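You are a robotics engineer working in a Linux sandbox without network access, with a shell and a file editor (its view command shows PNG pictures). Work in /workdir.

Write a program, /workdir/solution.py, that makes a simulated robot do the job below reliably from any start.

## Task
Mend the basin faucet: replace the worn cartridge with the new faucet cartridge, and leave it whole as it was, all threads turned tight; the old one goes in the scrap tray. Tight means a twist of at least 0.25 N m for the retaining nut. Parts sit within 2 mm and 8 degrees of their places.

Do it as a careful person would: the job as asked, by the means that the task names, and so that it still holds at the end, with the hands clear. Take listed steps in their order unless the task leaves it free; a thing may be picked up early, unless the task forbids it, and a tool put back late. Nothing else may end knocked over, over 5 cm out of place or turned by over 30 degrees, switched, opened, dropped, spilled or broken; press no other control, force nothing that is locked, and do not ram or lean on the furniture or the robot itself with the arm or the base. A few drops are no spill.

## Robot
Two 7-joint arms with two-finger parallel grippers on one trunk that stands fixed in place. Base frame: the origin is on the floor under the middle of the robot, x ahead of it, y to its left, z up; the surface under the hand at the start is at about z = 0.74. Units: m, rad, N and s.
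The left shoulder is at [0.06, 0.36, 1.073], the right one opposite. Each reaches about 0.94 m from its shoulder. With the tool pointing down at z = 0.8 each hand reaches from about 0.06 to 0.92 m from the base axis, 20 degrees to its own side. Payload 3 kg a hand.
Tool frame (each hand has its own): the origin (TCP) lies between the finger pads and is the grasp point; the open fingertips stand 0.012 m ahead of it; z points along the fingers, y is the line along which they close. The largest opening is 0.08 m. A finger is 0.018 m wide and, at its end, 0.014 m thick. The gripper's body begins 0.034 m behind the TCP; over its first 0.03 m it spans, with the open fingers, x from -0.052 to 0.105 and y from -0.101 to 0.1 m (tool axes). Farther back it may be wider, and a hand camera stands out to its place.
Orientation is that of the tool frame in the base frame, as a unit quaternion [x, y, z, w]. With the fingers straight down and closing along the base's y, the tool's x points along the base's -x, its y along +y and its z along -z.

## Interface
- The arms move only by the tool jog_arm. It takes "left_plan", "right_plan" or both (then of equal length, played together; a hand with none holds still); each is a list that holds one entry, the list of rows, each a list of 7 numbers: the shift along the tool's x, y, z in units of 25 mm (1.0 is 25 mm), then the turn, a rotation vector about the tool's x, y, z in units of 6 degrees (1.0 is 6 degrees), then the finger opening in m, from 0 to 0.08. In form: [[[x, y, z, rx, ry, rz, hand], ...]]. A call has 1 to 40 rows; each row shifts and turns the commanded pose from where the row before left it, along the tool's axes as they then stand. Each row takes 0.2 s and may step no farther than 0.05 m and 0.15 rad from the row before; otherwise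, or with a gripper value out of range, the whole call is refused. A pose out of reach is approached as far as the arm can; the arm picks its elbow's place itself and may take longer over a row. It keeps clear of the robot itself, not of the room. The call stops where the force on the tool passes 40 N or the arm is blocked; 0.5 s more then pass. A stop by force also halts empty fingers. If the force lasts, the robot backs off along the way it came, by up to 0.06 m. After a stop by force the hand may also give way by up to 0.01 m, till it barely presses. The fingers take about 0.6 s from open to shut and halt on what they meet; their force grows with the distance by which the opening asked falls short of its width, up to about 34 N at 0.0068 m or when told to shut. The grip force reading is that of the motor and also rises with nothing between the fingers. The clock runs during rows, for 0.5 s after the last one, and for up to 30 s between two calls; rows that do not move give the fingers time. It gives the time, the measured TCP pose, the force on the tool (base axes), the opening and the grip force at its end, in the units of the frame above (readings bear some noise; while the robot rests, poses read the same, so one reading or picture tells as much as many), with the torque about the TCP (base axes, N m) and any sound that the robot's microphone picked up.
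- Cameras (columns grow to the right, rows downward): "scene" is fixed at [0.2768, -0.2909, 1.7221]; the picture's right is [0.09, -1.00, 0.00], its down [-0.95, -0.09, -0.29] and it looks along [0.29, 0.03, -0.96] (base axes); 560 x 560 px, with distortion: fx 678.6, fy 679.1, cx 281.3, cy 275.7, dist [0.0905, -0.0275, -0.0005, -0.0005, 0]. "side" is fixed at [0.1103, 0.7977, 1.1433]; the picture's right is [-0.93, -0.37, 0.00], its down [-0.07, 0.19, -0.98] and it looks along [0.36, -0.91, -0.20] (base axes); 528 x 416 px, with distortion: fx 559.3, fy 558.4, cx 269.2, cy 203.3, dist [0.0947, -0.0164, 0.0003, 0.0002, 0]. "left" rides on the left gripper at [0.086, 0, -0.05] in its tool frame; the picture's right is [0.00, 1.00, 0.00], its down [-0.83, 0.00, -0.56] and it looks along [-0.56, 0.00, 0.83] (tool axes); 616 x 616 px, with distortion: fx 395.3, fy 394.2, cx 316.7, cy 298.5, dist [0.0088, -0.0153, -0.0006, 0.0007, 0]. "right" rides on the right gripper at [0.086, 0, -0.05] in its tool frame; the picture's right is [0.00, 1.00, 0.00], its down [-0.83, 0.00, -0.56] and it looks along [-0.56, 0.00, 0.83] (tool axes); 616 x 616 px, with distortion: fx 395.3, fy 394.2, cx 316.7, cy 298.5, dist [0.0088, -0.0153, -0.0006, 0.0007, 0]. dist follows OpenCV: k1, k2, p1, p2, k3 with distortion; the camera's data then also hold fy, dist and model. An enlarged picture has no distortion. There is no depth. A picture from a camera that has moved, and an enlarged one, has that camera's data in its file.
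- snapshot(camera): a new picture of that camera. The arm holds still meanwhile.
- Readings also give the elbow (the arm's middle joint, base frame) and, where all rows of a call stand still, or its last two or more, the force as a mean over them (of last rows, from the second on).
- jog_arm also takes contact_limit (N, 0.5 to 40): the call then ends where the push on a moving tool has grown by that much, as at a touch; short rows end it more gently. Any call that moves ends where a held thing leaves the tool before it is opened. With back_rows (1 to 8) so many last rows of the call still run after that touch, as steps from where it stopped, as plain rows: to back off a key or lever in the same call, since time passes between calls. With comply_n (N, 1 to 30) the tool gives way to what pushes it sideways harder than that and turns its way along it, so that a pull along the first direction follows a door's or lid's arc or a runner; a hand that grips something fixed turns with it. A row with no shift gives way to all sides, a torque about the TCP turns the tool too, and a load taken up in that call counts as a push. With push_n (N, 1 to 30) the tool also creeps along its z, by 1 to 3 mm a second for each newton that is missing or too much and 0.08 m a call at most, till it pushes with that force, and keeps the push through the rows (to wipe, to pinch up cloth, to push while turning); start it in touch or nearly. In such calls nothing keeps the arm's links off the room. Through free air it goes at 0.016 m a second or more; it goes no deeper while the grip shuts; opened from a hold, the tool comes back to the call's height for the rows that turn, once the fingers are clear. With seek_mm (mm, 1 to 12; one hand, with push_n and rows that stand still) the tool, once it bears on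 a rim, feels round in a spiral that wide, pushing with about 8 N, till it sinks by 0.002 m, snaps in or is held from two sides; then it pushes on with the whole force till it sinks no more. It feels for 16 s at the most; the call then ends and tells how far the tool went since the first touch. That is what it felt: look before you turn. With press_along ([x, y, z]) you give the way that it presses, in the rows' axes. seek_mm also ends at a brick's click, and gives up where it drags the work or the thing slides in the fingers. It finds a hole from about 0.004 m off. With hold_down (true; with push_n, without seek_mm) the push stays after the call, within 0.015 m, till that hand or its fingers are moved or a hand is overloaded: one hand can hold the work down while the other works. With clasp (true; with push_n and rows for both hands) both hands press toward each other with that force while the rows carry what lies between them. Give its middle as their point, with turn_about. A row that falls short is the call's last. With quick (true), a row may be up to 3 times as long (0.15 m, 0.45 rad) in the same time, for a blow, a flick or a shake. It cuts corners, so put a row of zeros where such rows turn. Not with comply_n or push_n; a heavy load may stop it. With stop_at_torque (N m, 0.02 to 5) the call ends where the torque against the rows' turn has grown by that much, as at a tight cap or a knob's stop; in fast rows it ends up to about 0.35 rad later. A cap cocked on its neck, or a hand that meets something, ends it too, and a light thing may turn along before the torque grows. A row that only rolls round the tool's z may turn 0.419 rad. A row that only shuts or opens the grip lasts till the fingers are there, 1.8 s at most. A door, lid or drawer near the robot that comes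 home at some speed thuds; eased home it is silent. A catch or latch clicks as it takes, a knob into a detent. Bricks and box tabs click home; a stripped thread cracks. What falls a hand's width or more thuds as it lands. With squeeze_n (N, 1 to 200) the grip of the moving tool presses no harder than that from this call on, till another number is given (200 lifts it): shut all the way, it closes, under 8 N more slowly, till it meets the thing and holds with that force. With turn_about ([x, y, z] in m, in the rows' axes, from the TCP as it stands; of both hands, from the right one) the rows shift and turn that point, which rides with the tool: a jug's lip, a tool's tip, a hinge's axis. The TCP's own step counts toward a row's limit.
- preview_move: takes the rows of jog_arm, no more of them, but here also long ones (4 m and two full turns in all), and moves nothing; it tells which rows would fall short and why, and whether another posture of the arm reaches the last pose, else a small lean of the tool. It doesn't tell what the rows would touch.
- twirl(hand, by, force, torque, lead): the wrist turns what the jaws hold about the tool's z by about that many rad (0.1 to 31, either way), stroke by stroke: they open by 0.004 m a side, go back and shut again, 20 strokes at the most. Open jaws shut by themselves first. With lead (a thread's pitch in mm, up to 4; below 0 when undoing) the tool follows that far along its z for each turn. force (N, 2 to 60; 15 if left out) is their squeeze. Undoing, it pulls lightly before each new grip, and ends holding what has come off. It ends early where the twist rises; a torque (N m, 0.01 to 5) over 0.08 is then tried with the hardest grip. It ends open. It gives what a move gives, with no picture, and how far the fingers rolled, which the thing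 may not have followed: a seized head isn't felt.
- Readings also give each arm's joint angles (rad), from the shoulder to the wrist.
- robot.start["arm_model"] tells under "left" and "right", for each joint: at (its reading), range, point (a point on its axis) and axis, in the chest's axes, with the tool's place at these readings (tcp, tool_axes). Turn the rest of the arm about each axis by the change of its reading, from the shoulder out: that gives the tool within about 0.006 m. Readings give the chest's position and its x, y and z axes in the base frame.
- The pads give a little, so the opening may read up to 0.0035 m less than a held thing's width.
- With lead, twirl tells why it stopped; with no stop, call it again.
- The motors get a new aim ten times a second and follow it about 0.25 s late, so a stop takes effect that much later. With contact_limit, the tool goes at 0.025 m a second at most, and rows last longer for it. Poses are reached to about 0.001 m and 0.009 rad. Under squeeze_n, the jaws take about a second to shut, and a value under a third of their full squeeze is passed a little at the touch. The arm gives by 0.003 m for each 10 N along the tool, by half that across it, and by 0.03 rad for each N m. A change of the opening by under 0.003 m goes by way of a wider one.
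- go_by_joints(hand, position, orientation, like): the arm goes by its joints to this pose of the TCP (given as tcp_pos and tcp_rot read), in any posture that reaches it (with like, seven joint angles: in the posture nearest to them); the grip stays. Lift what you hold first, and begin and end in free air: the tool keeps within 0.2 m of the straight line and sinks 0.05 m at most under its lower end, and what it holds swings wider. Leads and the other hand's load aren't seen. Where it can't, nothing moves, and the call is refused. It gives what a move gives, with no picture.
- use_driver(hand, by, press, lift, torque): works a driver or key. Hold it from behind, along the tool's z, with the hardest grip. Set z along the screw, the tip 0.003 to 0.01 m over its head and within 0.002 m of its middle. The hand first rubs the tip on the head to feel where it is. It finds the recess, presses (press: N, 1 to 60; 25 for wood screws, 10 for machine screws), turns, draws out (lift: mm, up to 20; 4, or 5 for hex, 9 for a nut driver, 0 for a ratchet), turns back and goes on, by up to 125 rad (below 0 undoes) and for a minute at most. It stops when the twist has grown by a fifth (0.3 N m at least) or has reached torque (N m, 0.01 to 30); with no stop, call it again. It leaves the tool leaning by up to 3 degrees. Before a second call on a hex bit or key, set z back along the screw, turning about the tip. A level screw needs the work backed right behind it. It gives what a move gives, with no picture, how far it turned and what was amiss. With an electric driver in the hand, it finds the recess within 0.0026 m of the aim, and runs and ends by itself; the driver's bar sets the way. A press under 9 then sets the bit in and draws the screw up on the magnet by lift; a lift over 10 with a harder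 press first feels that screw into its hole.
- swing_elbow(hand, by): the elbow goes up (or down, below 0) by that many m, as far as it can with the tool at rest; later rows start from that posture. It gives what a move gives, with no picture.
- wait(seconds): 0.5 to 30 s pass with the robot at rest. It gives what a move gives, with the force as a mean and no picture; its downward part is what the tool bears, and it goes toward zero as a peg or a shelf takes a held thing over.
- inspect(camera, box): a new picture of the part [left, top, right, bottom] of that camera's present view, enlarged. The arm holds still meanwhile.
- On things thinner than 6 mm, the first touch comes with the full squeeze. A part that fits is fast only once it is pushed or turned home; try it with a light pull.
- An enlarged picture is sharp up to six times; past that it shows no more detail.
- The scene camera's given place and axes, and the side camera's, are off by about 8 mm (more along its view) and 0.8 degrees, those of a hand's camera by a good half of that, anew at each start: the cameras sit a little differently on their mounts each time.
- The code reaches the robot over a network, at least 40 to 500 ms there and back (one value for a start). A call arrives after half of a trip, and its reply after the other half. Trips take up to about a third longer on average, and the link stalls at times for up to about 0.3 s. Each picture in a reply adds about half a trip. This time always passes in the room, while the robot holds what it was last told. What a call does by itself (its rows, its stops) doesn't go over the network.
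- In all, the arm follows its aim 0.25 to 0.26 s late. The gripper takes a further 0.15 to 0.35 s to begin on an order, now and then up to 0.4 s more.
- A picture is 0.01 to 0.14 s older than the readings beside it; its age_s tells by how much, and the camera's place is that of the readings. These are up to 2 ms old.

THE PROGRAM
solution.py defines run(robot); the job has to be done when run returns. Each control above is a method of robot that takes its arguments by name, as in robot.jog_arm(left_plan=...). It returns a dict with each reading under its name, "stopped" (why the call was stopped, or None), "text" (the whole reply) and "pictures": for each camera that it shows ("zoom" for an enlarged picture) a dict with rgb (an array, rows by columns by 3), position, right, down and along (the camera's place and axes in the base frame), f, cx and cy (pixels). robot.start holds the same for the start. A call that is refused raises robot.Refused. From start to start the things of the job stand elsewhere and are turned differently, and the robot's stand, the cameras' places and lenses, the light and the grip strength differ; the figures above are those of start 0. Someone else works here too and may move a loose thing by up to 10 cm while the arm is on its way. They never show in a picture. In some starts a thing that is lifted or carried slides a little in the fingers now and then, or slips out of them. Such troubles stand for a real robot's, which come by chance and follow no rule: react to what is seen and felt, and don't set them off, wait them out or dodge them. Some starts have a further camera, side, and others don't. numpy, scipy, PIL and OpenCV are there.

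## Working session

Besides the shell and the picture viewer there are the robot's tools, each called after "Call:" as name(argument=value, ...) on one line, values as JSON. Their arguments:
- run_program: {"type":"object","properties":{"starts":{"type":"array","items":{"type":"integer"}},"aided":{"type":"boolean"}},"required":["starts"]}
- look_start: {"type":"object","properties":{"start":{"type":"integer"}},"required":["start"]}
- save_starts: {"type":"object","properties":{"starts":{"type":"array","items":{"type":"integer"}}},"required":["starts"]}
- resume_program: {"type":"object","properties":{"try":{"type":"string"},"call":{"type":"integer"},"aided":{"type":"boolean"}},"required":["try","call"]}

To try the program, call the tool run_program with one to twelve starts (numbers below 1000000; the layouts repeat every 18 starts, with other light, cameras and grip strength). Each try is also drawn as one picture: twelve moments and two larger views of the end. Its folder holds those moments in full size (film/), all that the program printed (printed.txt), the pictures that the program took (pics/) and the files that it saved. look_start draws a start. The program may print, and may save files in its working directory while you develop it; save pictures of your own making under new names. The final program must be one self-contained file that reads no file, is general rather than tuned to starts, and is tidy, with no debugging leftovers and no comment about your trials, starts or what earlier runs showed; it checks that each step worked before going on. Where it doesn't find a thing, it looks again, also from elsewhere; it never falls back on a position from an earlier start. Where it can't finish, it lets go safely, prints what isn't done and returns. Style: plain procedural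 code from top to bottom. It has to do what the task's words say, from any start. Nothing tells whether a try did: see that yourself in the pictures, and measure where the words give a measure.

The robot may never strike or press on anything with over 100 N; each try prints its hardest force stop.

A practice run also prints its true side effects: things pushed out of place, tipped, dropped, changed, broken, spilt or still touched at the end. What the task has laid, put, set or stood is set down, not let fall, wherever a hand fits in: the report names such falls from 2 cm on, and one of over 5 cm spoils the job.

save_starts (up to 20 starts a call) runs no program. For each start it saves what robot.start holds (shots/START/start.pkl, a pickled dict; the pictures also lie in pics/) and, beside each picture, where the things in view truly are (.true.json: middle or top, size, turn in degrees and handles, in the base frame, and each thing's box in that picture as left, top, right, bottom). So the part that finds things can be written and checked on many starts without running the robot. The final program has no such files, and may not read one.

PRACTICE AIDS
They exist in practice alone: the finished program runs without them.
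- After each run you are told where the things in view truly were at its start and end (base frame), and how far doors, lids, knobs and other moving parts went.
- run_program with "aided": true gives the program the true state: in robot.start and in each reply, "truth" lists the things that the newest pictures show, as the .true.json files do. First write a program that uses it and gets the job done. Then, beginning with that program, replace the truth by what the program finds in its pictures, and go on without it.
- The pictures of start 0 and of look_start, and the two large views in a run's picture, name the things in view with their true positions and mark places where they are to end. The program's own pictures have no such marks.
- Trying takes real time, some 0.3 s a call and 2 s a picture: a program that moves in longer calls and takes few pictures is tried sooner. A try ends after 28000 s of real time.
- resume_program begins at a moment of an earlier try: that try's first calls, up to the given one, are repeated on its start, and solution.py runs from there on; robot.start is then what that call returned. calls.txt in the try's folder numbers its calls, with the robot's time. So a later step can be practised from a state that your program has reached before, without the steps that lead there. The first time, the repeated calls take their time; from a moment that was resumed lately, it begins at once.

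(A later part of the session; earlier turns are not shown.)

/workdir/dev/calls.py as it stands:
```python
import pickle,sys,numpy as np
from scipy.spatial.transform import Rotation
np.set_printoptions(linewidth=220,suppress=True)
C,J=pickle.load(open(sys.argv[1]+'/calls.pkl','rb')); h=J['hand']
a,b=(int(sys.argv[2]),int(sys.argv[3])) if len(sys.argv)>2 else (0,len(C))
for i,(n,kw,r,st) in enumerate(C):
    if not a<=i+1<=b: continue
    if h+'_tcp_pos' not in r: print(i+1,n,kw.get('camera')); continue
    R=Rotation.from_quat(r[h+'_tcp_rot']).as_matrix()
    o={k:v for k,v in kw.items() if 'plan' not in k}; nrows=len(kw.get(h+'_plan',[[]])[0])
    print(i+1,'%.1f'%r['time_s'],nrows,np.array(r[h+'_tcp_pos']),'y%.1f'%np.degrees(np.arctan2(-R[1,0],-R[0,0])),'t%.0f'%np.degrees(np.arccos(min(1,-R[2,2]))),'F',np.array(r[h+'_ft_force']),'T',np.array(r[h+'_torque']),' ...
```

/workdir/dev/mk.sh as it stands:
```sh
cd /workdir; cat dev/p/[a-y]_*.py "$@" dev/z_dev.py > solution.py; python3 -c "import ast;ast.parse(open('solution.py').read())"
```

```bash
cd /workdir && cat dev/p/h_job.py; cat dev/z_dev.py; cat dev/odd.sh
```

```text
# ---------------------------------------------------------------- the nut's thread

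def stroke(job, sense, step, **options):
    """Grips the nut and turns it; gives how far the hand turned and why it stopped."""
    before = tool_pose(job)[1]
    stopped = jog(job, [[0] * 7] * (not job.held) + roll_rows(sense * STROKE, step, 0), **options)
    job.held, job.opening = None, 0
    return abs(turn_between(before, tool_pose(job)[1])[2]), stopped


def swing_back(job, sense, rise):
    """Opens the fingers and takes them round to the start of the next stroke."""
    job.opening, axes = job.nut.width + 0.012, downward(stroke_start(job, sense))
    jog(job, [[0] * 6 + [job.opening]] + roll_rows(turn_between(job.aim_axes, axes)[2], 0.3, job.opening))
    settle(job, job.faucet.position + UP * (NUT_SEAT + job.nut.hold + rise), axes)


def undo_nut(job):
    """Unscrews the nut till it follows a pull. Near the thread's end, where it may stick, it is turned gently."""
    rise = job.nut.position[2] - job.table - NUT_SEAT
    for _ in range(20):
        angle, _ = stroke(job, -1, 0.135, stop_at_torque=0.3) if rise > THREAD_LENGTH - 0.001 else stroke(job, -1, 0.3)
        rise = min(rise + angle / (2 * np.pi) * THREAD_PITCH, max(rise, THREAD_LENGTH))
        if rise > THREAD_LENGTH - 0.0005 and grips(job, job.nut.width):
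            before = tool_pose(job)[0]
            shift(job, 0.009 * UP, step=0.0012, contact_limit=15)
            if tool_pose(job)[0][2] > before[2] + 0.006:
                return
        swing_back(job, -1, rise)
    raise GiveUp("the nut would not come off")


def do_up_nut(job):
    """Screws the held nut down till a fresh grip can't turn it farther; tells whether it got so tight."""
    rise, resisted = THREAD_LENGTH, False
    for count in range(20):
        angle, stopped = stroke(job, 1, 0.135, stop_at_torque=TIGHT, **({} if count else {"push_n": 5}))
        rise = max(rise - angle / (2 * np.pi) * THREAD_PITCH, 0)
        tight = resisted and "torque" in (stopped or "") and angle < 0.3
        resisted = "torque" in (stopped or "")
        if tight:
            break
        swing_back(job, 1, rise)
    set_fingers(job, job.nut.width + FINGER_ROOM)
    shift(job, 0.03 * UP, step=0.01)
    job.nut.position = job.faucet.position + UP * (NUT_SEAT + rise)
    return tight


# ---------------------------------------------------------------- putting a part on the faucet

def lower_into_place(job, lenient):
    """Lowers the held part onto its seat. Where it catches, it is raised a little and tried beside."""
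    part = job.held
    seat_point = job.faucet.position + UP * part.seat
    for count, nudge in enumerate(NUDGES):
        if count % 3 == 0:
            axes = fitting_axes(job, part, job.in_hand[1])
            if axes is None:
                return False
            if count and not lift(job):
                return False
            sits_well = carry(job, seat_point - axes @ job.in_hand[0], axes) \
                and job.in_hand[0][2] < part.hold + part.spare + 0.005
            if not sits_well and not lenient:
                return False
        axes = fitting_axes(job, part, job.in_hand[1])
        if axes is None:
            return False
        goal = seat_point + axes @ (np.r_[nudge, 0] - job.in_hand[0] * [1, 0, 1])
        settle(job, np.r_[goal[:2], job.aim[2]], axes)
        lower_to(job, goal[2] - 0.003, force=3.5, step=0.0016)
        if 0 < tool_pose(job)[0][2] - goal[2] - part.slack < 0.0035:
            lower_to(job, goal[2] - 0.003, force=7, step=0.001)
        if tool_pose(job)[0][2] - goal[2] < part.slack:
            return True
        shift(job, 0.004 * UP, step=0.002)
    return False


def press_lever_home(job):
    """Presses the held lever onto the stem; tells whether it then withstands a light pull."""
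    shift(job, -0.008 * UP, step=0.001, contact_limit=14)
    fast = bool(shift(job, 0.005 * UP, step=0.0006, contact_limit=2.5))
    shift(job, -0.012 * UP, step=0.001, contact_limit=14)
    return fast


def put_on_faucet(job):
    part = job.held
    job.fast = False
    job.fittings += 1
    if not grips(job, part.width) or not lower_into_place(job, lenient=job.fittings > 2):
        (park if lift(job) else release)(job)
    elif part is job.nut:
        job.fast = do_up_nut(job)
    else:
        job.fast = part is job.new or press_lever_home(job)
        release(job)


# ---------------------------------------------------------------- the job

def locate(job, part):
    """Finds a part that the hand has just let go of or lost. One that escaped the fingers may lean on something."""
    last_seen = np.r_[part.position[:2], job.table], part.axes
    if not (over_faucet(job, part) and find_on_faucet(job, part)):
        part.position, part.axes = last_seen
        find(job, part)
        if (len(job.failed_grips) == 2 or job.failed_shoves) and part is not job.lever:
            find_perched(job, part, middle_of(part) + 0.03 * UP)


def bring(job, part, put, arrived):
    """Takes a part and puts it somewhere, then looks where it is; again till it has arrived."""
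    job.failed_grips, job.failed_shoves, job.tried_places, job.fittings, job.fast = [], [], [], 0, False
    for _ in range(20):
        try:
            if (take_from_faucet if on_axis(job, part) else take_loose)(job, part):
                (put if lift(job) else release)(job)
        except Slipped:
            job.held = None
            part.position, part.axes = held_pose(job)
            set_fingers(job, min(job.opening + SQUEEZE + FINGER_ROOM, 0.08))
            shift(job, 0.02 * UP, step=0.01, contact_limit=12)
        locate(job, part)
        if arrived(job, part):
            return
    raise GiveUp("the " + part.name + " could not be brought to its place")


def is_parked(job, part):
    return part.position[2] < job.table + 0.03 and not in_tray(job, part.position) \
        and tilt_of(part.axes) < 0.1 + LEAN_ON_HANDLE * (part is job.lever)


def is_scrapped(job, part):
    return part.position[2] < job.table + 0.03 and in_tray(job, middle_of(part))


def is_fitted(job, part):
    fitted = job.fast and on_axis(job, part) and abs(part.position[2] - job.table - part.seat) < 0.0016 \
        and (part is not job.lever or abs(wrap(back_yaw(part.axes) - job.yaw)) < 0.12)
    if fitted:
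        seat(job, part)
    return fitted


def look_over_the_work(job):
    find_faucet(job)
    views = measure_faucet(job) + survey(job)
    learn_table_colour(job, views[-2:])
    map_table(job, views)
    for view, item in product(views[-2:], (job.new, job.tray)):
        spot(job, item, view)
    for item in (job.tray, job.new):
        find(job, item)
        views.append(look(job))
    map_table(job, views)


def mend_faucet(job):
    look_over_the_work(job)
    for part in (job.lever, job.nut):
        bring(job, part, park, is_parked)
        job.to_do.pop(0)
    find(job, job.tray)
    bring(job, job.old, put_in_tray, is_scrapped)
    job.to_do.pop(0)
    for part in (job.new, job.nut, job.lever):
        find(job, part)
        bring(job, part, put_on_faucet, is_fitted)
        job.to_do.pop(0)


def stand_clear(job):
    """Sets down what the hand may still hold, opens it and takes it away."""
    troubles = GiveUp, Slipped, job.robot.Refused
    with suppress(*troubles):
        if job.held and lift(job):
            park(job)
    with suppress(*troubles):
        if job.held:
            lower_to(job, job.table, force=5, step=0.004)
    job.held = None
    with suppress(*troubles):
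        set_fingers(job, 0.08)
        fly(job, (np.r_[job.aim[:2], max(job.aim[2], job.table + 0.28)], job.aim_axes))


def run(robot):
    job = SimpleNamespace(robot=robot, last=robot.start, mount=np.zeros(6), table=0.74, held=None, to_do=[
        "take the lever off", "take the nut off", "put the worn cartridge in the scrap tray",
        "put the new cartridge in", "screw the nut tight", "press the lever on"])
    make_things(job)
    use_hand(job, "right")
    try:
        mend_faucet(job)
    except (GiveUp, Slipped, robot.Refused) as why:
        print("Stopped:", repr(why))
        print("Not done:", "; ".join(job.to_do))
    stand_clear(job)


import pickle as _pickle, re as _re
JOB, _CALLS, _LINES = [], [], []
np.set_printoptions(linewidth=200, suppress=True)


def LOG(*a):
    _LINES.append("%6.1f #%d " % (_Proxy.t, len(_CALLS)) + " ".join(str(x) for x in a))


class _Proxy:
    t = 0

    def __init__(self, robot):
        self._r, self.start, self.Refused = robot, robot.start, robot.Refused

    def __getattr__(self, name):
        def call(**kw):
            r = getattr(self._r, name)(**kw)
            rec = dict(r)
            if rec.get("pictures"):
                rec["pictures"] = {c: {**p, "rgb": cv2.imencode(".png", p["rgb"])[1]} for c, p in r["pictures"].items()}
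            job = JOB[0] if JOB else None
            state = None
            if job is not None and rec.get("pictures"):
                state = dict(held=job.held and job.held.name, in_hand=getattr(job, "in_hand", None), hand=getattr(job, "hand", None),
                             last={k: v for k, v in job.last.items() if k != "pictures"},
                             things={t.name: (t.position, t.axes) for t in (job.faucet, job.tray, *job.parts)})
            _CALLS.append((name, kw, rec, state))
            _Proxy.t = r.get("time_s", _Proxy.t)
            if "right_elbow" in r and r["right_elbow"][1] < -0.405:
                LOG("ELBOW", r["right_elbow"])
            if "passed its limit" in (r.get("stopped") or ""):
                LOG("FORCE", r["stopped"][:80])
            odd = [l for l in r["text"].split("\n") if _re.search("heard|sound|click|thud|crack|short", l, _re.I)]
            if odd:
                LOG("TEXT", odd)
            return r
        return call


def _truth(name):
    name = {"lever": "faucet lever", "nut": "retaining nut", "new cartridge": "faucet cartridge"}.get(name, name)
    for n, kw, r, st in _CALLS[::-1][:3]:
        for t in r.get("truth") or []:
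            if t["name"] == name and "centre" in t and r.get("pictures"):
                axes = turned(UP * np.radians(t["yaw"] - (0 if name == "scrap tray" else 90)))
                off = {"faucet lever": [0.031, 0, 0.0157], "retaining nut": [0, 0, 0.012], "scrap tray": [0, 0, 0.0175]}.get(name, [0.0015, 0, 0.033])
                return np.array(t["centre"]) - axes @ off, axes, t["tilt"]


def _where(job, it):
    if it.position is None:
        return ""
    p, a = held_pose(job) if it is job.held else (it.position, it.axes)
    s = "%s at %s y%.0f t%.0f" % (it.name, ((p - job.faucet.position) @ job.faucet.axes * 1000).round(1), np.degrees(wrap(back_yaw(a) - job.yaw)), np.degrees(tilt_of(a)))
    t = _truth(it.name)
    if t:
        s += " ERR %s y%.1f truetilt %s" % (((p - t[0]) * 1000).round(1), np.degrees(wrap(back_yaw(a) - back_yaw(t[1]))), t[2])
    return s


def _trace(name, show):
    f = globals()[name]

    def g(*a, **k):
        if not JOB:
            JOB.append(a[0])
        try:
            r = f(*a, **k)
        except Exception as e:
            LOG("!!", name, repr(e))
            raise
        s = show(r, *a, **k)
        if s is not None:
            LOG(name, s)
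        return r
    globals()[name] = g


_trace("make_things", lambda r, j: None)
_trace("measure_faucet", lambda r, j: "%s %.2f" % (j.top.round(4), np.degrees(j.yaw)))
_trace("find", lambda r, j, it: _where(j, it))
_trace("find_on_faucet", lambda r, j, it: "%s %s" % (r, _where(j, it)))
_trace("find_perched", lambda r, j, it, *a: "%s %s" % (r, _where(j, it)))
_trace("fit_freely", lambda r, j, s, it, *a: "%.2f" % r[1])
_trace("check_place", lambda r, j, it: "%s %s" % (r, _where(j, it)))
_trace("measure_held", lambda r, j: "%s %s inhand %s" % (r, _where(j, j.held), (j.in_hand[0] * 1000).round(1)))
_pitch = lambda a: np.degrees(np.arcsin(a[:, 2] @ heading(back_yaw(a))))
_trace("choose_shove", lambda r, j, it: "at %s yaw %.0f pitch %.0f way %s %s" % (((r[0] - j.faucet.position) @ j.faucet.axes).round(3), np.degrees(back_yaw(r[1])), _pitch(r[1]), (r[3] @ j.faucet.axes).round(3), "TOP" if r[2][2] else ""))
_trace("choose_grip", lambda r, j, it: "NONE" if not r else "yaw %.0f pitch %.0f way %d cost %.2f" % (np.degrees(back_yaw(r.axes)), _pitch(r.axes), r.way.any(), r.cost))
_trace("choose_set_down", lambda r, j, *a: "NONE" if not r else "%s yaw %.0f pitch %.0f" % (((r[0] - j.faucet.position) @ j.faucet.axes).round(3), np.degrees(back_yaw(r[1])), _pitch(r[1])))
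_trace("take_loose", lambda r, j, it: None if r else "FAILED")
_trace("take_from_faucet", lambda r, j, it: None if r else "FAILED")
_trace("lower_to", lambda r, j, *a, **k: _where(j, j.held) if j.held and k.get("force") == 3.5 else None)
_trace("lower_into_place", lambda r, j, **k: r)
_trace("press_lever_home", lambda r, j: r)
_trace("stroke", lambda r, j, sense, *a, **k: "%.0f %s" % (np.degrees(r[0]), r[1][30:60]) if r[1] else None)
_trace("do_up_nut", lambda r, j: r)
_trace("bring", lambda r, j, it, *a: "DONE " + it.name)
_trace("glide", lambda r, *a: "BUMP " + r[30:110] if r else None)
_trace("set_down", lambda r, *a: None if r else "FAILED")
_trace("measure_lever", lambda r, j: None if r else "FAILED")
_trace("lift", lambda r, *a: None if r else "FAILED")
_run = run


def run(robot):
    try:
        _run(_Proxy(robot))
    except Exception:
        import traceback
        LOG(traceback.format_exc())
        print("CRASH")
    LOG("END")
    open("log.txt", "w").write("\n".join(_LINES) + "\n")
    _pickle.dump((_CALLS, {k: v for k, v in vars(JOB[0]).items() if k not in ("robot", "last")}), open("calls.pkl", "wb"))
for d in "$@"; do echo "== $d $(tail -1 $d/log.txt)"; grep -E "!!|FAILED|BUMP|FORCE|False|TEXT|Trace|DROP|LANDED|way 1|choose_shove|NONE" $d/log.txt | grep -vE "heard: (pop|snap)|out of reach|would fall short|measure_held False lever|TEXT \['heard: thud" | sed 's/ cartridge//; s/choose_//; s/  */ /g; s/\[ /[/g; s/^ *[0-9.]* //' | cut -c1-120; cat $d/printed.txt; done
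```

```bash
cd /workdir && sh dev/mk.sh && wc -l solution.py
```

```text
2029 solution.py
```

Call:
run_program(starts=[362,363,364,365,366,367,368,369,370,371,372,379], aided=true)

```text
start 362: the program ran to its end; ended at 618 s after 263 calls; force stops 0; side effects: none; picture: runs/059_start362/film.png
truly, at the start (base frame, m): faucet cartridge middle [0.463, -0.182, 0.773], turned -138.0 degrees; retaining nut middle [0.64, -0.32, 0.839], turned -90.0 degrees; faucet lever middle [0.609, -0.32, 0.88], turned -90.0 degrees; worn cartridge middle [0.638, -0.32, 0.843], turned -90.0 degrees; scrap tray top [0.675, -0.13, 0.744], turned -87.0 degrees; number zero tile middle [0.525, 0.017, 0.789], turned -90.0 degrees; number three tile middle [0.525, 0.058, 0.789], turned -90.0 degrees; number nine tile middle [0.525, 0.099, 0.789], turned -90.0 degrees; number one tile middle [0.525, 0.14, 0.789], turned -90.0 degrees; number six tile middle [0.525, 0.181, 0.789], turned -90.0 degrees; tile holder middle [0.525, 0.14, 0.754], turned -90.0 degrees; number zero tile middle [0.525, 0.222, 0.789], turned -90.0 degrees; scrap tray middle [0.675, -0.13, 0.757], turned -87.0 degrees; oak number board middle [0.65, 0.14, 0.757], turned -90.0 degrees; measuring jug middle [0.22, -0.773, 1.02], turned 180.0 degrees; number eight tile middle [0.525, 0.263, 0.789], turned -90.0 degrees
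truly, at the end (base frame, m): faucet cartridge middle [0.639, -0.32, 0.843], turned -90.0 degrees; retaining nut middle [0.64, -0.32, 0.839], turned -87.0 degrees; faucet lever middle [0.609, -0.32, 0.88], turned -90.0 degrees; worn cartridge middle [0.673, -0.13, 0.777], turned -94.0 degrees; scrap tray top [0.675, -0.13, 0.744], turned -87.0 degrees; leaflet middle [0.876, -0.365, 0.873], turned -92.0 degrees; scrap tray middle [0.675, -0.13, 0.757], turned -87.0 degrees; number zero tile middle [0.525, 0.017, 0.789], turned -90.0 degrees; number one tile middle [0.525, 0.14, 0.789], turned -90.0 degrees; number nine tile middle [0.525, 0.099, 0.789], turned -90.0 degrees; number six tile middle [0.525, 0.181, 0.789], turned -90.0 degrees; number three tile middle [0.525, 0.058, 0.789], turned -90.0 degrees; number zero tile middle [0.525, 0.222, 0.789], turned -90.0 degrees; number eight tile middle [0.525, 0.263, 0.789], turned -90.0 degrees

start 363: the program ran to its end; ended at 472 s after 256 calls; force stops 0; side effects: none; picture: runs/059_start363/film.png
truly, at the start (base frame, m): faucet cartridge middle [0.535, -0.375, 0.773], turned -171.0 degrees; retaining nut middle [0.64, -0.32, 0.839], turned -90.0 degrees; faucet lever middle [0.609, -0.32, 0.88], turned -90.0 degrees; worn cartridge middle [0.638, -0.32, 0.843], turned -90.0 degrees; scrap tray top [0.643, -0.144, 0.744], turned 81.0 degrees; number zero tile middle [0.525, 0.017, 0.789], turned -90.0 degrees; number three tile middle [0.525, 0.058, 0.789], turned -90.0 degrees; number nine tile middle [0.525, 0.099, 0.789], turned -90.0 degrees; number one tile middle [0.525, 0.14, 0.789], turned -90.0 degrees; number six tile middle [0.525, 0.181, 0.789], turned -90.0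 degrees; tile holder middle [0.525, 0.14, 0.754], turned -90.0 degrees; number zero tile middle [0.525, 0.222, 0.789], turned -90.0 degrees; oak number board middle [0.65, 0.14, 0.757], turned -90.0 degrees; scrap tray middle [0.643, -0.144, 0.757], turned 81.0 degrees; measuring jug middle [0.22, -0.773, 1.02], turned 180.0 degrees; number eight tile middle [0.525, 0.263, 0.789], turned -90.0 degrees
truly, at the end (base frame, m): faucet cartridge middle [0.638, -0.32, 0.843], turned -90.0 degrees; retaining nut middle [0.64, -0.32, 0.839], turned -76.0 degrees; faucet lever middle [0.609, -0.32, 0.88], turned -90.0 degrees; worn cartridge middle [0.64, -0.145, 0.777], turned -87.0 degrees; scrap tray top [0.643, -0.144, 0.744], turned 81.0 degrees; leaflet middle [0.857, -0.235, 0.873], turned -89.0 degrees; scrap tray middle [0.643, -0.144, 0.757], turned 81.0 degrees; number one tile middle [0.525, 0.14, 0.789], turned -90.0 degrees; number six tile middle [0.525, 0.181, 0.789], turned -90.0 degrees; number nine tile middle [0.525, 0.099, 0.789], turned -90.0 degrees; number zero tile middle [0.525, 0.222, 0.789], turned -90.0 degrees; number zero tile middle [0.525, 0.017, 0.789], turned -90.0 degrees; number three tile middle [0.525, 0.058, 0.789], turned -90.0 degrees; number eight tile middle [0.525, 0.263, 0.789], turned -90.0 degrees; tile holder middle [0.525, 0.14, 0.754], turned -90.0 degrees

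start 364: the program ran to its end; ended at 508 s after 247 calls; force stops 0; side effects: none; picture: runs/059_start364/film.png
truly, at the start (base frame, m): faucet cartridge middle [0.463, -0.22, 0.773], turned 121.0 degrees; retaining nut middle [0.64, -0.32, 0.839], turned -90.0 degrees; faucet lever middle [0.609, -0.32, 0.88], turned -90.0 degrees; worn cartridge middle [0.638, -0.32, 0.843], turned -90.0 degrees; scrap tray top [0.591, -0.144, 0.744], turned -75.0 degrees; number three tile middle [0.525, 0.058, 0.789], turned -90.0 degrees; number zero tile middle [0.525, 0.017, 0.789], turned -90.0 degrees; number nine tile middle [0.525, 0.099, 0.789], turned -90.0 degrees; number one tile middle [0.525, 0.14, 0.789], turned -90.0 degrees; number six tile middle [0.525, 0.181, 0.789], turned -90.0 degrees; number zero tile middle [0.525, 0.222, 0.789], turned -90.0 degrees; tile holder middle [0.525, 0.14, 0.754], turned -90.0 degrees; oak number board middle [0.65, 0.14, 0.757], turned -90.0 degrees; number eight tile middle [0.525, 0.263, 0.789], turned -90.0 degrees; scrap tray middle [0.591, -0.144, 0.757], turned -75.0 degrees
truly, at the end (base frame, m): faucet cartridge middle [0.638, -0.32, 0.843], turned -90.0 degrees; retaining nut middle [0.64, -0.32, 0.839], turned -75.0 degrees; faucet lever middle [0.609, -0.32, 0.88], turned -90.0 degrees; worn cartridge middle [0.59, -0.144, 0.777], turned -86.0 degrees; scrap tray top [0.591, -0.144, 0.744], turned -75.0 degrees; leaflet middle [0.816, -0.253, 0.873], turned -100.0 degrees; scrap tray middle [0.591, -0.144, 0.757], turned -75.0 degrees; number six tile middle [0.525, 0.181, 0.789], turned -90.0 degrees; number zero tile middle [0.525, 0.222, 0.789], turned -90.0 degrees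; number one tile middle [0.525, 0.14, 0.789], turned -90.0 degrees; number eight tile middle [0.525, 0.263, 0.789], turned -90.0 degrees; number nine tile middle [0.525, 0.099, 0.789], turned -90.0 degrees; number zero tile middle [0.525, 0.017, 0.789], turned -90.0 degrees; number three tile middle [0.525, 0.058, 0.789], turned -90.0 degrees; tile holder middle [0.525, 0.14, 0.754], turned -90.0 degrees

start 365: the program ran to its end; ended at 489 s after 248 calls; force stops 0; side effects: none; picture: runs/059_start365/film.png
truly, at the start (base frame, m): faucet cartridge middle [0.426, -0.095, 0.773], turned -133.0 degrees; retaining nut middle [0.59, -0.32, 0.839], turned -90.0 degrees; faucet lever middle [0.559, -0.32, 0.88], turned -90.0 degrees; worn cartridge middle [0.588, -0.32, 0.843], turned -90.0 degrees; scrap tray top [0.58, -0.132, 0.744], turned 124.0 degrees; number zero tile middle [0.475, 0.017, 0.789], turned -90.0 degrees; number three tile middle [0.475, 0.058, 0.789], turned -90.0 degrees; number nine tile middle [0.475, 0.099, 0.789], turned -90.0 degrees; number one tile middle [0.475, 0.14, 0.789], turned -90.0 degrees; number six tile middle [0.475, 0.181, 0.789], turned -90.0 degrees; oak number board middle [0.6, 0.14, 0.757], turned -90.0 degrees; scrap tray middle [0.58, -0.132, 0.757], turned 124.0 degrees; tile holder middle [0.475, 0.14, 0.754], turned -90.0 degrees; number zero tile middle [0.475, 0.222, 0.789], turned -90.0 degrees; number eight tile middle [0.475, 0.263, 0.789], turned -90.0 degrees; leaflet middle [0.796, -0.243, 0.873], turned -88.0 degrees
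truly, at the end (base frame, m): faucet cartridge middle [0.589, -0.32, 0.843], turned -90.0 degrees; retaining nut middle [0.59, -0.32, 0.839], turned -95.0 degrees; faucet lever middle [0.559, -0.32, 0.88], turned -90.0 degrees; worn cartridge middle [0.579, -0.132, 0.777], turned -95.0 degrees; scrap tray top [0.58, -0.132, 0.744], turned 124.0 degrees; leaflet middle [0.796, -0.243, 0.873], turned -88.0 degrees; scrap tray middle [0.58, -0.132, 0.757], turned 124.0 degrees; number six tile middle [0.475, 0.181, 0.789], turned -90.0 degrees; number one tile middle [0.475, 0.14, 0.789], turned -90.0 degrees; number zero tile middle [0.475, 0.222, 0.789], turned -90.0 degrees; number nine tile middle [0.475, 0.099, 0.789], turned -90.0 degrees; number eight tile middle [0.475, 0.263, 0.789], turned -90.0 degrees; number three tile middle [0.475, 0.058, 0.789], turned -90.0 degrees; number zero tile middle [0.475, 0.017, 0.789], turned -90.0 degrees; tile holder middle [0.475, 0.14, 0.754], turned -90.0 degrees

start 366: the program ran to its end; ended at 705 s after 331 calls; force stops 2, the hardest at 40 N; side effects: none; picture: runs/059_start366/film.png
truly, at the start (base frame, m): faucet cartridge middle [0.405, -0.22, 0.773], turned 171.0 degrees; retaining nut middle [0.54, -0.32, 0.839], turned -90.0 degrees; faucet lever middle [0.509, -0.32, 0.88], turned -90.0 degrees; worn cartridge middle [0.538, -0.32, 0.843], turned -90.0 degrees; scrap tray top [0.575, -0.13, 0.744], turned -87.0 degrees; number zero tile middle [0.425, 0.017, 0.789], turned -90.0 degrees; number three tile middle [0.425, 0.058, 0.789], turned -90.0 degrees; number nine tile middle [0.425, 0.099, 0.789], turned -90.0 degrees; scrap tray middle [0.575, -0.13, 0.757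], turned -87.0 degrees; number one tile middle [0.425, 0.14, 0.789], turned -90.0 degrees; oak number board middle [0.55, 0.14, 0.757], turned -90.0 degrees; number six tile middle [0.425, 0.181, 0.789], turned -90.0 degrees; tile holder middle [0.425, 0.14, 0.754], turned -90.0 degrees; number zero tile middle [0.425, 0.222, 0.789], turned -90.0 degrees; leaflet middle [0.781, -0.284, 0.873], turned -94.0 degrees; number eight tile middle [0.425, 0.263, 0.789], turned -90.0 degrees
truly, at the end (base frame, m): faucet cartridge middle [0.538, -0.32, 0.843], turned -90.0 degrees; retaining nut middle [0.54, -0.32, 0.839], turned -89.0 degrees; faucet lever middle [0.509, -0.32, 0.88], turned -90.0 degrees; worn cartridge middle [0.574, -0.129, 0.777], turned -94.0 degrees; scrap tray top [0.575, -0.13, 0.744], turned -87.0 degrees; leaflet middle [0.781, -0.284, 0.873], turned -94.0 degrees; scrap tray middle [0.575, -0.13, 0.757], turned -87.0 degrees; number six tile middle [0.425, 0.181, 0.789], turned -90.0 degrees; number one tile middle [0.425, 0.14, 0.789], turned -90.0 degrees; number zero tile middle [0.425, 0.222, 0.789], turned -90.0 degrees; number nine tile middle [0.425, 0.099, 0.789], turned -90.0 degrees; number eight tile middle [0.425, 0.263, 0.789], turned -90.0 degrees; number three tile middle [0.425, 0.058, 0.789], turned -90.0 degrees; number zero tile middle [0.425, 0.017, 0.789], turned -90.0 degrees; tile holder middle [0.425, 0.14, 0.754], turned -90.0 degrees

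start 367: the program ran to its end; ended at 562 s after 285 calls; force stops 0; side effects: none; picture: runs/059_start367/film.png
truly, at the start (base frame, m): faucet cartridge middle [0.72, -0.043, 0.773], turned 144.0 degrees; retaining nut middle [0.74, -0.32, 0.839], turned -90.0 degrees; faucet lever middle [0.709, -0.32, 0.88], turned -90.0 degrees; worn cartridge middle [0.738, -0.32, 0.843], turned -90.0 degrees; scrap tray top [0.607, -0.226, 0.744], turned 84.0 degrees; number three tile middle [0.625, 0.058, 0.789], turned -90.0 degrees; number zero tile middle [0.625, 0.017, 0.789], turned -90.0 degrees; number nine tile middle [0.625, 0.099, 0.789], turned -90.0 degrees; number one tile middle [0.625, 0.14, 0.789], turned -90.0 degrees; measuring jug middle [0.32, -0.773, 1.02], turned 180.0 degrees; number six tile middle [0.625, 0.181, 0.789], turned -90.0 degrees; scrap tray middle [0.607, -0.226, 0.757], turned 84.0 degrees; number zero tile middle [0.625, 0.222, 0.789], turned -90.0 degrees; tile holder middle [0.625, 0.14, 0.754], turned -90.0 degrees; number eight tile middle [0.625, 0.263, 0.789], turned -90.0 degrees
truly, at the end (base frame, m): faucet cartridge middle [0.739, -0.32, 0.843], turned -93.0 degrees; retaining nut middle [0.74, -0.32, 0.839], turned -71.0 degrees; faucet lever middle [0.709, -0.32, 0.88], turned -90.0 degrees; worn cartridge middle [0.606, -0.225, 0.777], turned -86.0 degrees; scrap tray top [0.607, -0.226, 0.744], turned 84.0 degrees; leaflet middle [0.944, -0.338, 0.873], turned -81.0 degrees; scrap tray middle [0.607, -0.226, 0.757], turned 84.0 degrees; number zero tile middle [0.625, 0.017, 0.789], turned -90.0 degrees

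start 368: the program ran to its end; ended at 552 s after 247 calls; force stops 0; side effects: none; picture: runs/059_start368/film.png
truly, at the start (base frame, m): faucet cartridge middle [0.426, -0.355, 0.773], turned 138.0 degrees; retaining nut middle [0.59, -0.32, 0.839], turned -90.0 degrees; faucet lever middle [0.559, -0.32, 0.88], turned -90.0 degrees; worn cartridge middle [0.588, -0.32, 0.843], turned -90.0 degrees; scrap tray top [0.625, -0.13, 0.744], turned -87.0 degrees; number zero tile middle [0.475, 0.017, 0.789], turned -90.0 degrees; number three tile middle [0.475, 0.058, 0.789], turned -90.0 degrees; scrap tray middle [0.625, -0.13, 0.757], turned -87.0 degrees; number nine tile middle [0.475, 0.099, 0.789], turned -90.0 degrees; measuring jug middle [0.17, -0.773, 1.02], turned 180.0 degrees; number one tile middle [0.475, 0.14, 0.789], turned -90.0 degrees
truly, at the end (base frame, m): faucet cartridge middle [0.588, -0.32, 0.843], turned -90.0 degrees; retaining nut middle [0.59, -0.32, 0.839], turned -64.0 degrees; faucet lever middle [0.559, -0.32, 0.88], turned -90.0 degrees; worn cartridge middle [0.624, -0.129, 0.777], turned -92.0 degrees; scrap tray top [0.625, -0.13, 0.744], turned -87.0 degrees; leaflet middle [0.818, -0.351, 0.873], turned -94.0 degrees; scrap tray middle [0.625, -0.13, 0.757], turned -87.0 degrees; number one tile middle [0.475, 0.14, 0.789], turned -90.0 degrees; number nine tile middle [0.475, 0.099, 0.789], turned -90.0 degrees; number six tile middle [0.475, 0.181, 0.789], turned -90.0 degrees; number three tile middle [0.475, 0.058, 0.789], turned -90.0 degrees; number zero tile middle [0.475, 0.017, 0.789], turned -90.0 degrees; tile holder middle [0.475, 0.14, 0.754], turned -90.0 degrees

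start 369: the program ran to its end; ended at 556 s after 248 calls; force stops 0; side effects: none; picture: runs/059_start369/film.png
truly, at the start (base frame, m): faucet cartridge middle [0.43, -0.19, 0.773], turned -34.0 degrees; retaining nut middle [0.54, -0.32, 0.839], turned -90.0 degrees; faucet lever middle [0.509, -0.32, 0.88], turned -90.0 degrees; worn cartridge middle [0.538, -0.32, 0.843], turned -90.0 degrees; scrap tray top [0.575, -0.13, 0.744], turned -87.0 degrees; number zero tile middle [0.425, 0.017, 0.789], turned -90.0 degrees; number three tile middle [0.425, 0.058, 0.789], turned -90.0 degrees; scrap tray middle [0.575, -0.13, 0.757], turned -87.0 degrees; number nine tile middle [0.425, 0.099, 0.789], turned -90.0 degrees; number one tile middle [0.425, 0.14, 0.789], turned -90.0 degrees; oak number board middle [0.55, 0.14, 0.757], turned -90.0 degrees; tile holder middle [0.425, 0.14, 0.754], turned -90.0 degrees
truly, at the end (base frame, m): faucet cartridge middle [0.538, -0.32, 0.843], turned -90.0 degrees; retaining nut middle [0.54, -0.32, 0.839], turned -78.0 degrees; faucet lever middle [0.509, -0.32, 0.88], turned -90.0 degrees; worn cartridge middle [0.574, -0.129, 0.777], turned -94.0 degrees; scrap tray top [0.575, -0.13, 0.744], turned -87.0 degrees; leaflet middle [0.764, -0.386, 0.873], turned -87.0 degrees; scrap tray middle [0.575, -0.13, 0.757], turned -87.0 degrees; number one tile middle [0.425, 0.14, 0.789], turned -90.0 degrees; number nine tile middle [0.425, 0.099, 0.789], turned -90.0 degrees; number three tile middle [0.425, 0.058, 0.789], turned -90.0 degrees; number zero tile middle [0.425, 0.017, 0.789], turned -90.0 degrees; tile holder middle [0.425, 0.14, 0.754], turned -90.0 degrees

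start 370: the program ran to its end; ended at 552 s after 281 calls; force stops 0; side effects: none; picture: runs/059_start370/film.png
truly, at the start (base frame, m): faucet cartridge middle [0.383, -0.191, 0.773], turned 162.0 degrees; retaining nut middle [0.54, -0.32, 0.839], turned -90.0 degrees; faucet lever middle [0.509, -0.32, 0.88], turned -90.0 degrees; worn cartridge middle [0.538, -0.32, 0.843], turned -90.0 degrees; scrap tray top [0.534, -0.123, 0.744], turned 48.0 degrees; number zero tile middle [0.425, 0.017, 0.789], turned -90.0 degrees; number three tile middle [0.425, 0.058, 0.789], turned -90.0 degrees; number nine tile middle [0.425, 0.099, 0.789], turned -90.0 degrees; number one tile middle [0.425, 0.14, 0.789], turned -90.0 degrees; number six tile middle [0.425, 0.181, 0.789], turned -90.0 degrees; oak number board middle [0.55, 0.14, 0.757], turned -90.0 degrees; tile holder middle [0.425, 0.14, 0.754], turned -90.0 degrees; scrap tray middle [0.534, -0.123, 0.757], turned 48.0 degrees; number zero tile middle [0.425, 0.222, 0.789], turned -90.0 degrees; number eight tile middle [0.425, 0.263, 0.789], turned -90.0 degrees; measuring jug middle [0.12, -0.773, 1.02], turned 180.0 degrees
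truly, at the end (base frame, m): faucet cartridge middle [0.538, -0.32, 0.843], turned -90.0 degrees; retaining nut middle [0.54, -0.32, 0.839], turned -93.0 degrees; faucet lever middle [0.509, -0.32, 0.88], turned -90.0 degrees; worn cartridge middle [0.565, -0.122, 0.76], turned 104.0 degrees; scrap tray top [0.534, -0.123, 0.744], turned 48.0 degrees; leaflet middle [0.78, -0.434, 0.873], turned -92.0 degrees; scrap tray middle [0.534, -0.123, 0.757], turned 48.0 degrees; number one tile middle [0.425, 0.14, 0.789], turned -90.0 degrees; number six tile middle [0.425, 0.181, 0.789], turned -90.0 degrees; number nine tile middle [0.425, 0.099, 0.789], turned -90.0 degrees; number zero tile middle [0.425, 0.222, 0.789], turned -90.0 degrees; number three tile middle [0.425, 0.058, 0.789], turned -90.0 degrees; number eight tile middle [0.425, 0.263, 0.789], turned -90.0 degrees; number zero tile middle [0.425, 0.017, 0.789], turned -90.0 degrees; tile holder middle [0.425, 0.14, 0.754], turned -90.0 degrees

start 371: the program ran to its end; ended at 539 s after 250 calls; force stops 0; side effects: none; picture: runs/059_start371/film.png
truly, at the start (base frame, m): faucet cartridge middle [0.496, -0.187, 0.773], turned -179.0 degrees; retaining nut middle [0.64, -0.32, 0.839], turned -90.0 degrees; faucet lever middle [0.609, -0.32, 0.88], turned -90.0 degrees; worn cartridge middle [0.638, -0.32, 0.843], turned -90.0 degrees; scrap tray top [0.675, -0.13, 0.744], turned -87.0 degrees; measuring jug middle [0.22, -0.773, 1.02], turned 180.0 degrees; number zero tile middle [0.525, 0.017, 0.789], turned -90.0 degrees; number three tile middle [0.525, 0.058, 0.789], turned -90.0 degrees; number nine tile middle [0.525, 0.099, 0.789], turned -90.0 degrees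; number one tile middle [0.525, 0.14, 0.789], turned -90.0 degrees; number six tile middle [0.525, 0.181, 0.789], turned -90.0 degrees
truly, at the end (base frame, m): faucet cartridge middle [0.638, -0.32, 0.843], turned -90.0 degrees; retaining nut middle [0.64, -0.32, 0.839], turned -91.0 degrees; faucet lever middle [0.609, -0.32, 0.88], turned -90.0 degrees; worn cartridge middle [0.674, -0.13, 0.777], turned -95.0 degrees; scrap tray top [0.675, -0.13, 0.744], turned -87.0 degrees; leaflet middle [0.88, -0.367, 0.873], turned -94.0 degrees; scrap tray middle [0.675, -0.13, 0.757], turned -87.0 degrees; number zero tile middle [0.525, 0.017, 0.789], turned -90.0 degrees

start 372: the program ran to its end; ended at 543 s after 269 calls; force stops 0; side effects: none; picture: runs/059_start372/film.png
truly, at the start (base frame, m): faucet cartridge middle [0.424, -0.241, 0.773], turned -109.0 degrees; retaining nut middle [0.54, -0.32, 0.839], turned -90.0 degrees; faucet lever middle [0.509, -0.32, 0.88], turned -90.0 degrees; worn cartridge middle [0.538, -0.32, 0.843], turned -90.0 degrees; scrap tray top [0.477, -0.097, 0.744], turned 10.0 degrees; number zero tile middle [0.425, 0.017, 0.789], turned -90.0 degrees; number three tile middle [0.425, 0.058, 0.789], turned -90.0 degrees; number nine tile middle [0.425, 0.099, 0.789], turned -90.0 degrees; number one tile middle [0.425, 0.14, 0.789], turned -90.0 degrees; scrap tray middle [0.477, -0.097, 0.757], turned 10.0 degrees; number six tile middle [0.425, 0.181, 0.789], turned -90.0 degrees; tile holder middle [0.425, 0.14, 0.754], turned -90.0 degrees; measuring jug middle [0.12, -0.773, 1.02], turned 180.0 degrees; number zero tile middle [0.425, 0.222, 0.789], turned -90.0 degrees; oak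 number board middle [0.55, 0.14, 0.757], turned -90.0 degrees; number eight tile middle [0.425, 0.263, 0.789], turned -90.0 degrees
truly, at the end (base frame, m): faucet cartridge middle [0.538, -0.32, 0.843], turned -90.0 degrees; retaining nut middle [0.54, -0.32, 0.839], turned -92.0 degrees; faucet lever middle [0.509, -0.32, 0.88], turned -90.0 degrees; worn cartridge middle [0.474, -0.098, 0.777], turned -93.0 degrees; scrap tray top [0.477, -0.097, 0.744], turned 10.0 degrees; leaflet middle [0.764, -0.368, 0.873], turned -88.0 degrees; scrap tray middle [0.477, -0.097, 0.757], turned 10.0 degrees; number nine tile middle [0.425, 0.099, 0.789], turned -90.0 degrees; number one tile middle [0.425, 0.14, 0.789], turned -90.0 degrees; number three tile middle [0.425, 0.058, 0.789], turned -90.0 degrees; number six tile middle [0.425, 0.181, 0.789], turned -90.0 degrees; number zero tile middle [0.425, 0.017, 0.789], turned -90.0 degrees; number zero tile middle [0.425, 0.222, 0.789], turned -90.0 degrees; number eight tile middle [0.425, 0.263, 0.789], turned -90.0 degrees; tile holder middle [0.425, 0.14, 0.754], turned -90.0 degrees

start 379: the program ran to its end; ended at 652 s after 346 calls; force stops 0; side effects: none; picture: runs/059_start379/film.png
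truly, at the start (base frame, m): faucet cartridge middle [0.685, 0.191, 0.773], turned 175.0 degrees; retaining nut middle [0.749, 0.297, 0.839], turned -45.0 degrees; faucet lever middle [0.728, 0.275, 0.88], turned -45.0 degrees; worn cartridge middle [0.748, 0.296, 0.843], turned -45.0 degrees; scrap tray top [0.64, 0.456, 0.744], turned -42.0 degrees; number three tile middle [0.401, 0.483, 0.789], turned -45.0 degrees; number zero tile middle [0.43, 0.454, 0.789], turned -45.0 degrees; number nine tile middle [0.372, 0.512, 0.789], turned -45.0 degrees; number one tile middle [0.343, 0.541, 0.789], turned -45.0 degrees; number six tile middle [0.314, 0.57, 0.789], turned -45.0 degrees; tile holder middle [0.343, 0.541, 0.754], turned -45.0 degrees; oak number board middle [0.431, 0.629, 0.757], turned -45.0 degrees; scrap tray middle [0.64, 0.456, 0.757], turned -42.0 degrees
truly, at the end (base frame, m): faucet cartridge middle [0.748, 0.296, 0.843], turned -45.0 degrees; retaining nut middle [0.749, 0.297, 0.839], turned 139.0 degrees; faucet lever middle [0.728, 0.275, 0.88], turned -45.0 degrees; worn cartridge middle [0.641, 0.455, 0.777], turned -44.0 degrees; scrap tray top [0.64, 0.456, 0.744], turned -42.0 degrees; leaflet middle [0.931, 0.457, 0.873], turned -44.0 degrees; scrap tray middle [0.64, 0.456, 0.757], turned -42.0 degrees; number zero tile middle [0.43, 0.454, 0.789], turned -45.0 degrees
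```

```bash
cd /workdir && sh dev/odd.sh runs/059_*
```

```text
== runs/059_start362  618.0 #263 END
#134 check_place False new at [175.2 -138.2 0. ] y-48 t0 ERR [15. -69.6 -0.1] y-2.9 truetilt 0
#134 take_loose FAILED
== runs/059_start363  472.4 #256 END
== runs/059_start364  507.4 #247 END
== runs/059_start365  489.3 #248 END
== runs/059_start366  705.4 #331 END
#40 !! glide Slipped()
#44 measure_lever FAILED
#44 find_on_faucet False lever at [0. 0. 124.] y0 t0 ERR [71.8 263.6 127.9] y-146.8 truetilt 175
#196 glide BUMP : the arm was blocked (forearm on something outside); the commanded pose is now 
#262 FORCE stopped in row 1 (right hand): the force on the tool passed its limit at 40 N (t
#277 FORCE stopped in row 1 (right hand): the force on the tool passed its limit at 40 N (t
== runs/059_start367  562.0 #285 END
== runs/059_start368  551.7 #247 END
== runs/059_start369  555.6 #248 END
== runs/059_start370  552.1 #281 END
#118 !! glide Slipped()
#129 find_perched False worn at [0. 0. 70.] y-0 t0 ERR [-81.5 -103.5 86.8] y100.7 truetilt 90
#129 find_on_faucet False worn at [0. 0. 70.] y-0 t0 ERR [-81.5 -103.5 86.8] y100.7 truetilt 90
== runs/059_start371  538.5 #250 END
== runs/059_start372  543.2 #269 END
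== runs/059_start379  651.6 #346 END
#97 !! glide Slipped()
#156 grip yaw -95 pitch -17 way 1 cost 1.47
#165 lower_into_place False
#203 check_place False nut at [128.9 96.2 0. ] y180 t0 ERR [45.1 -52.8 -0.1] y-177.3 truetilt 0
#203 take_loose FAILED
#209 grip yaw -115 pitch -52 way 1 cost 1.50
#210 glide BUMP the arm was blocked (hand on something outside); the commanded pose is now the 
#221 lower_into_place False
#233 measure_held False nut at [129.7 -242.6 29.1] y-89 t6 ERR [1.6 -0.1 0. ] y163.7 truetilt 6 inhand [-13.8 -0. 10.5]
```

```bash
cd /workdir && cat dev/seg.sh; sh dev/seg.sh runs/059_start366 180 331 150 | grep -v ELBOW; python dev/calls.py runs/059_start366 255 285
```

```text
# seg.sh run from to
awk -v a=$2 -v b=$3 '{n=substr($2,2)+0; if(n>=a&&n<=b) print}' runs/$1/log.txt | grep -vE "would fall short|ELBOW|heard: (thud|pop|snap)|Slipped" | sed 's/ cartridge//; s/choose_//; s/  */ /g; s/\[ /[/g; s/^ *[0-9.]* //; s/ truetilt / T/' | cut -c1-${4:-120}
255 565.9 1 [ 0.5395 -0.3192  0.8482] y50.3 t0 F [-0.5 -0.1  0.7] T [-0.04  0.01  0.03] w 0.066 E [ 0.21 -0.38  1.36]  
256 569.9 14 [ 0.5399 -0.3201  0.8477] y-49.5 t0 F [ 0.8 -3.9  0.1] T [0.01 0.01 0.03] w 0.0535 E [ 0.21 -0.36  1.36] {'stop_at_torque': 0.5} 
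257 572.3 7 [ 0.5393 -0.3181  0.8479] y50.6 t0 F [-1.2  0.1 -0.1] T [-0.06 -0.02 -0.01] w 0.0662 E [ 0.21 -0.38  1.36]  
258 573.2 1 [ 0.5393 -0.3191  0.8472] y50.1 t0 F [-0.3 -0.1 -0.3] T [-0.05  0.05 -0.01] w 0.0662 E [ 0.21 -0.38  1.36]  
259 577.6 14 [ 0.5403 -0.3203  0.847 ] y-50.0 t0 F [ 1.4 -2.9  0.1] T [ 0.29 -0.15  0.04] w 0.0525 E [ 0.21 -0.36  1.36] {'stop_at_torque': 0.5} 
260 580.1 7 [ 0.5405 -0.3189  0.8473] y50.6 t0 F [-0.5  0.3  0.8] T [ 0.01  0.03 -0.04] w 0.0664 E [ 0.21 -0.38  1.36]  
261 581.1 1 [ 0.5404 -0.3191  0.8472] y50.2 t0 F [-0.2 -0.7  0.7] T [0.01 0.02 0.01] w 0.0664 E [ 0.21 -0.38  1.36]  
262 582.2 14 [ 0.54   -0.3202  0.8478] y50.1 t0 F [0.6 0.3 0. ] T [ 0.31  0.27 -0.06] w 0.0536 E [ 0.21 -0.38  1.36] {'stop_at_torque': 0.5} stopped in row 1 (right hand): the force on the tool passed its limit 
263 583.8 2 [ 0.54   -0.3202  0.8478] y50.1 t0 F [ 0.9 -0.6  0. ] T [-0.03  0.02 -0.02] w 0.0658 E [ 0.21 -0.38  1.36]  
264 584.8 1 [ 0.5397 -0.32    0.8468] y50.1 t0 F [ 0.5 -0.7 -0.8] T [0.04 0.01 0.01] w 0.0658 E [ 0.21 -0.38  1.36]  
265 588.8 14 [ 0.5398 -0.3198  0.8465] y-49.8 t0 F [ 2.2 -2.8 -0.6] T [0.05 0.27 0.04] w 0.0539 E [ 0.21 -0.35  1.36] {'stop_at_torque': 0.5} 
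266 591.3 7 [ 0.54   -0.319   0.8468] y50.6 t0 F [ 0.4 -0.3 -0.2] T [-0.03  0.   -0.01] w 0.0656 E [ 0.21 -0.37  1.36]  
267 592.3 1 [ 0.5399 -0.3192  0.8468] y50.1 t0 F [-0.6  0.2  0. ] T [-0.01  0.    0.01] w 0.0656 E [ 0.21 -0.37  1.36]  
268 596.4 14 [ 0.5405 -0.3205  0.8464] y-50.2 t0 F [ 1.7 -3.1  0. ] T [-0.1  -0.11 -0.03] w 0.0529 E [ 0.21 -0.35  1.36] {'stop_at_torque': 0.5} 
269 598.8 7 [ 0.5395 -0.3197  0.8468] y50.9 t0 F [-0.1  0.   0.2] T [-0.01 -0.04 -0.01] w 0.0663 E [ 0.21 -0.38  1.36]  
270 599.7 1 [ 0.5393 -0.3189  0.8466] y49.9 t0 F [-0.2 -0.3  0.1] T [ 0.01 -0.02  0.02] w 0.0663 E [ 0.21 -0.38  1.36]  
271 603.9 14 [ 0.5403 -0.3203  0.8464] y-50.2 t0 F [ 1.7 -4.6 -0.5] T [ 0.22 -0.05  0.04] w 0.0525 E [ 0.21 -0.35  1.36] {'stop_at_torque': 0.5} 
272 606.9 7 [ 0.54   -0.3192  0.8468] y50.6 t0 F [0.3 0.1 0.2] T [-0.02  0.01  0.01] w 0.0664 E [ 0.21 -0.38  1.36]  
273 607.9 1 [ 0.5396 -0.3191  0.8457] y50.2 t0 F [-0.6  0.7 -0.3] T [ 0.   -0.01 -0.02] w 0.0664 E [ 0.21 -0.38  1.36]  
274 611.9 14 [ 0.5402 -0.3204  0.8454] y-50.1 t0 F [ 0.6 -3.5 -0.2] T [ 0.07 -0.4  -0.04] w 0.0536 E [ 0.21 -0.35  1.36] {'stop_at_torque': 0.5} 
275 614.4 7 [ 0.5401 -0.3189  0.8456] y50.4 t0 F [-1.   0.7  0. ] T [-0.03  0.01 -0.01] w 0.0656 E [ 0.21 -0.37  1.36]  
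276 615.4 1 [ 0.54   -0.3189  0.8456] y50.2 t0 F [ 0.4  0.1 -0.1] T [-0.04 -0.02 -0.01] w 0.0656 E [ 0.21 -0.37  1.36]  
277 616.7 14 [ 0.5405 -0.3192  0.8458] y50.2 t0 F [-0.5 -0.4  0.9] T [-0.04 -0.24  0.04] w 0.0537 E [ 0.22 -0.37  1.36] {'stop_at_torque': 0.5} stopped in row 1 (right hand): the force on the tool passed its limit 
278 618.2 2 [ 0.5406 -0.3191  0.8458] y50.2 t0 F [ 0.3 -0.1  0. ] T [ 0.    0.02 -0.02] w 0.0661 E [ 0.22 -0.37  1.36]  
279 619.2 1 [ 0.5395 -0.3197  0.846 ] y50.2 t0 F [ 0.2 -0.2  0.6] T [ 0.01 -0.02 -0.02] w 0.0661 E [ 0.21 -0.37  1.36]  
280 623.3 14 [ 0.5399 -0.3201  0.8458] y-44.4 t0 F [-0.2 -0.1 -0.4] T [ 0.29 -0.41 -0.04] w 0.0524 E [ 0.21 -0.35  1.36] {'stop_at_torque': 0.5} stopped in row 14 (right hand): the torque grew by the amount asked; t
281 626.0 7 [ 0.5405 -0.3196  0.8452] y50.6 t0 F [-0.4 -0.1 -0.3] T [ 0.01 -0.04  0.02] w 0.0669 E [ 0.21 -0.37  1.36]  
282 627.0 1 [ 0.5405 -0.3191  0.8452] y50.2 t0 F [ 1.2 -0.6  0.1] T [-0.03  0.    0.01] w 0.0669 E [ 0.21 -0.37  1.36]  
283 628.7 14 [ 0.5408 -0.3194  0.8452] y46.1 t0 F [-0.7  0.8  0.7] T [-0.46 -0.52 -0.84] w 0.0522 E [ 0.21 -0.37  1.36] {'stop_at_torque': 0.5} stopped in row 3 (right hand): the torque grew by the amount asked; th
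284 630.0 1 [ 0.5407 -0.3194  0.8453] y47.5 t0 F [ 0.3 -0.4 -0.2] T [-0.01 -0.03 -0.01] w 0.0762 E [ 0.22 -0.37  1.37]  
285 632.0 6 [ 0.5407 -0.3198  0.8757] y47.4 t0 F [-0.6 -0.4 -0.4] T [0.   0.   0.01] w 0.0762 E [ 0.19 -0.37  1.37]  awk: fatal: cannot open file `runs/runs/059_start366/log.txt' for reading: No such file or directory
```

```bash
cd /workdir && sh dev/seg.sh runs/059_start379 90 290 150 | grep -v ELBOW
```

```text
awk: fatal: cannot open file `runs/runs/059_start379/log.txt' for reading: No such file or directory
```

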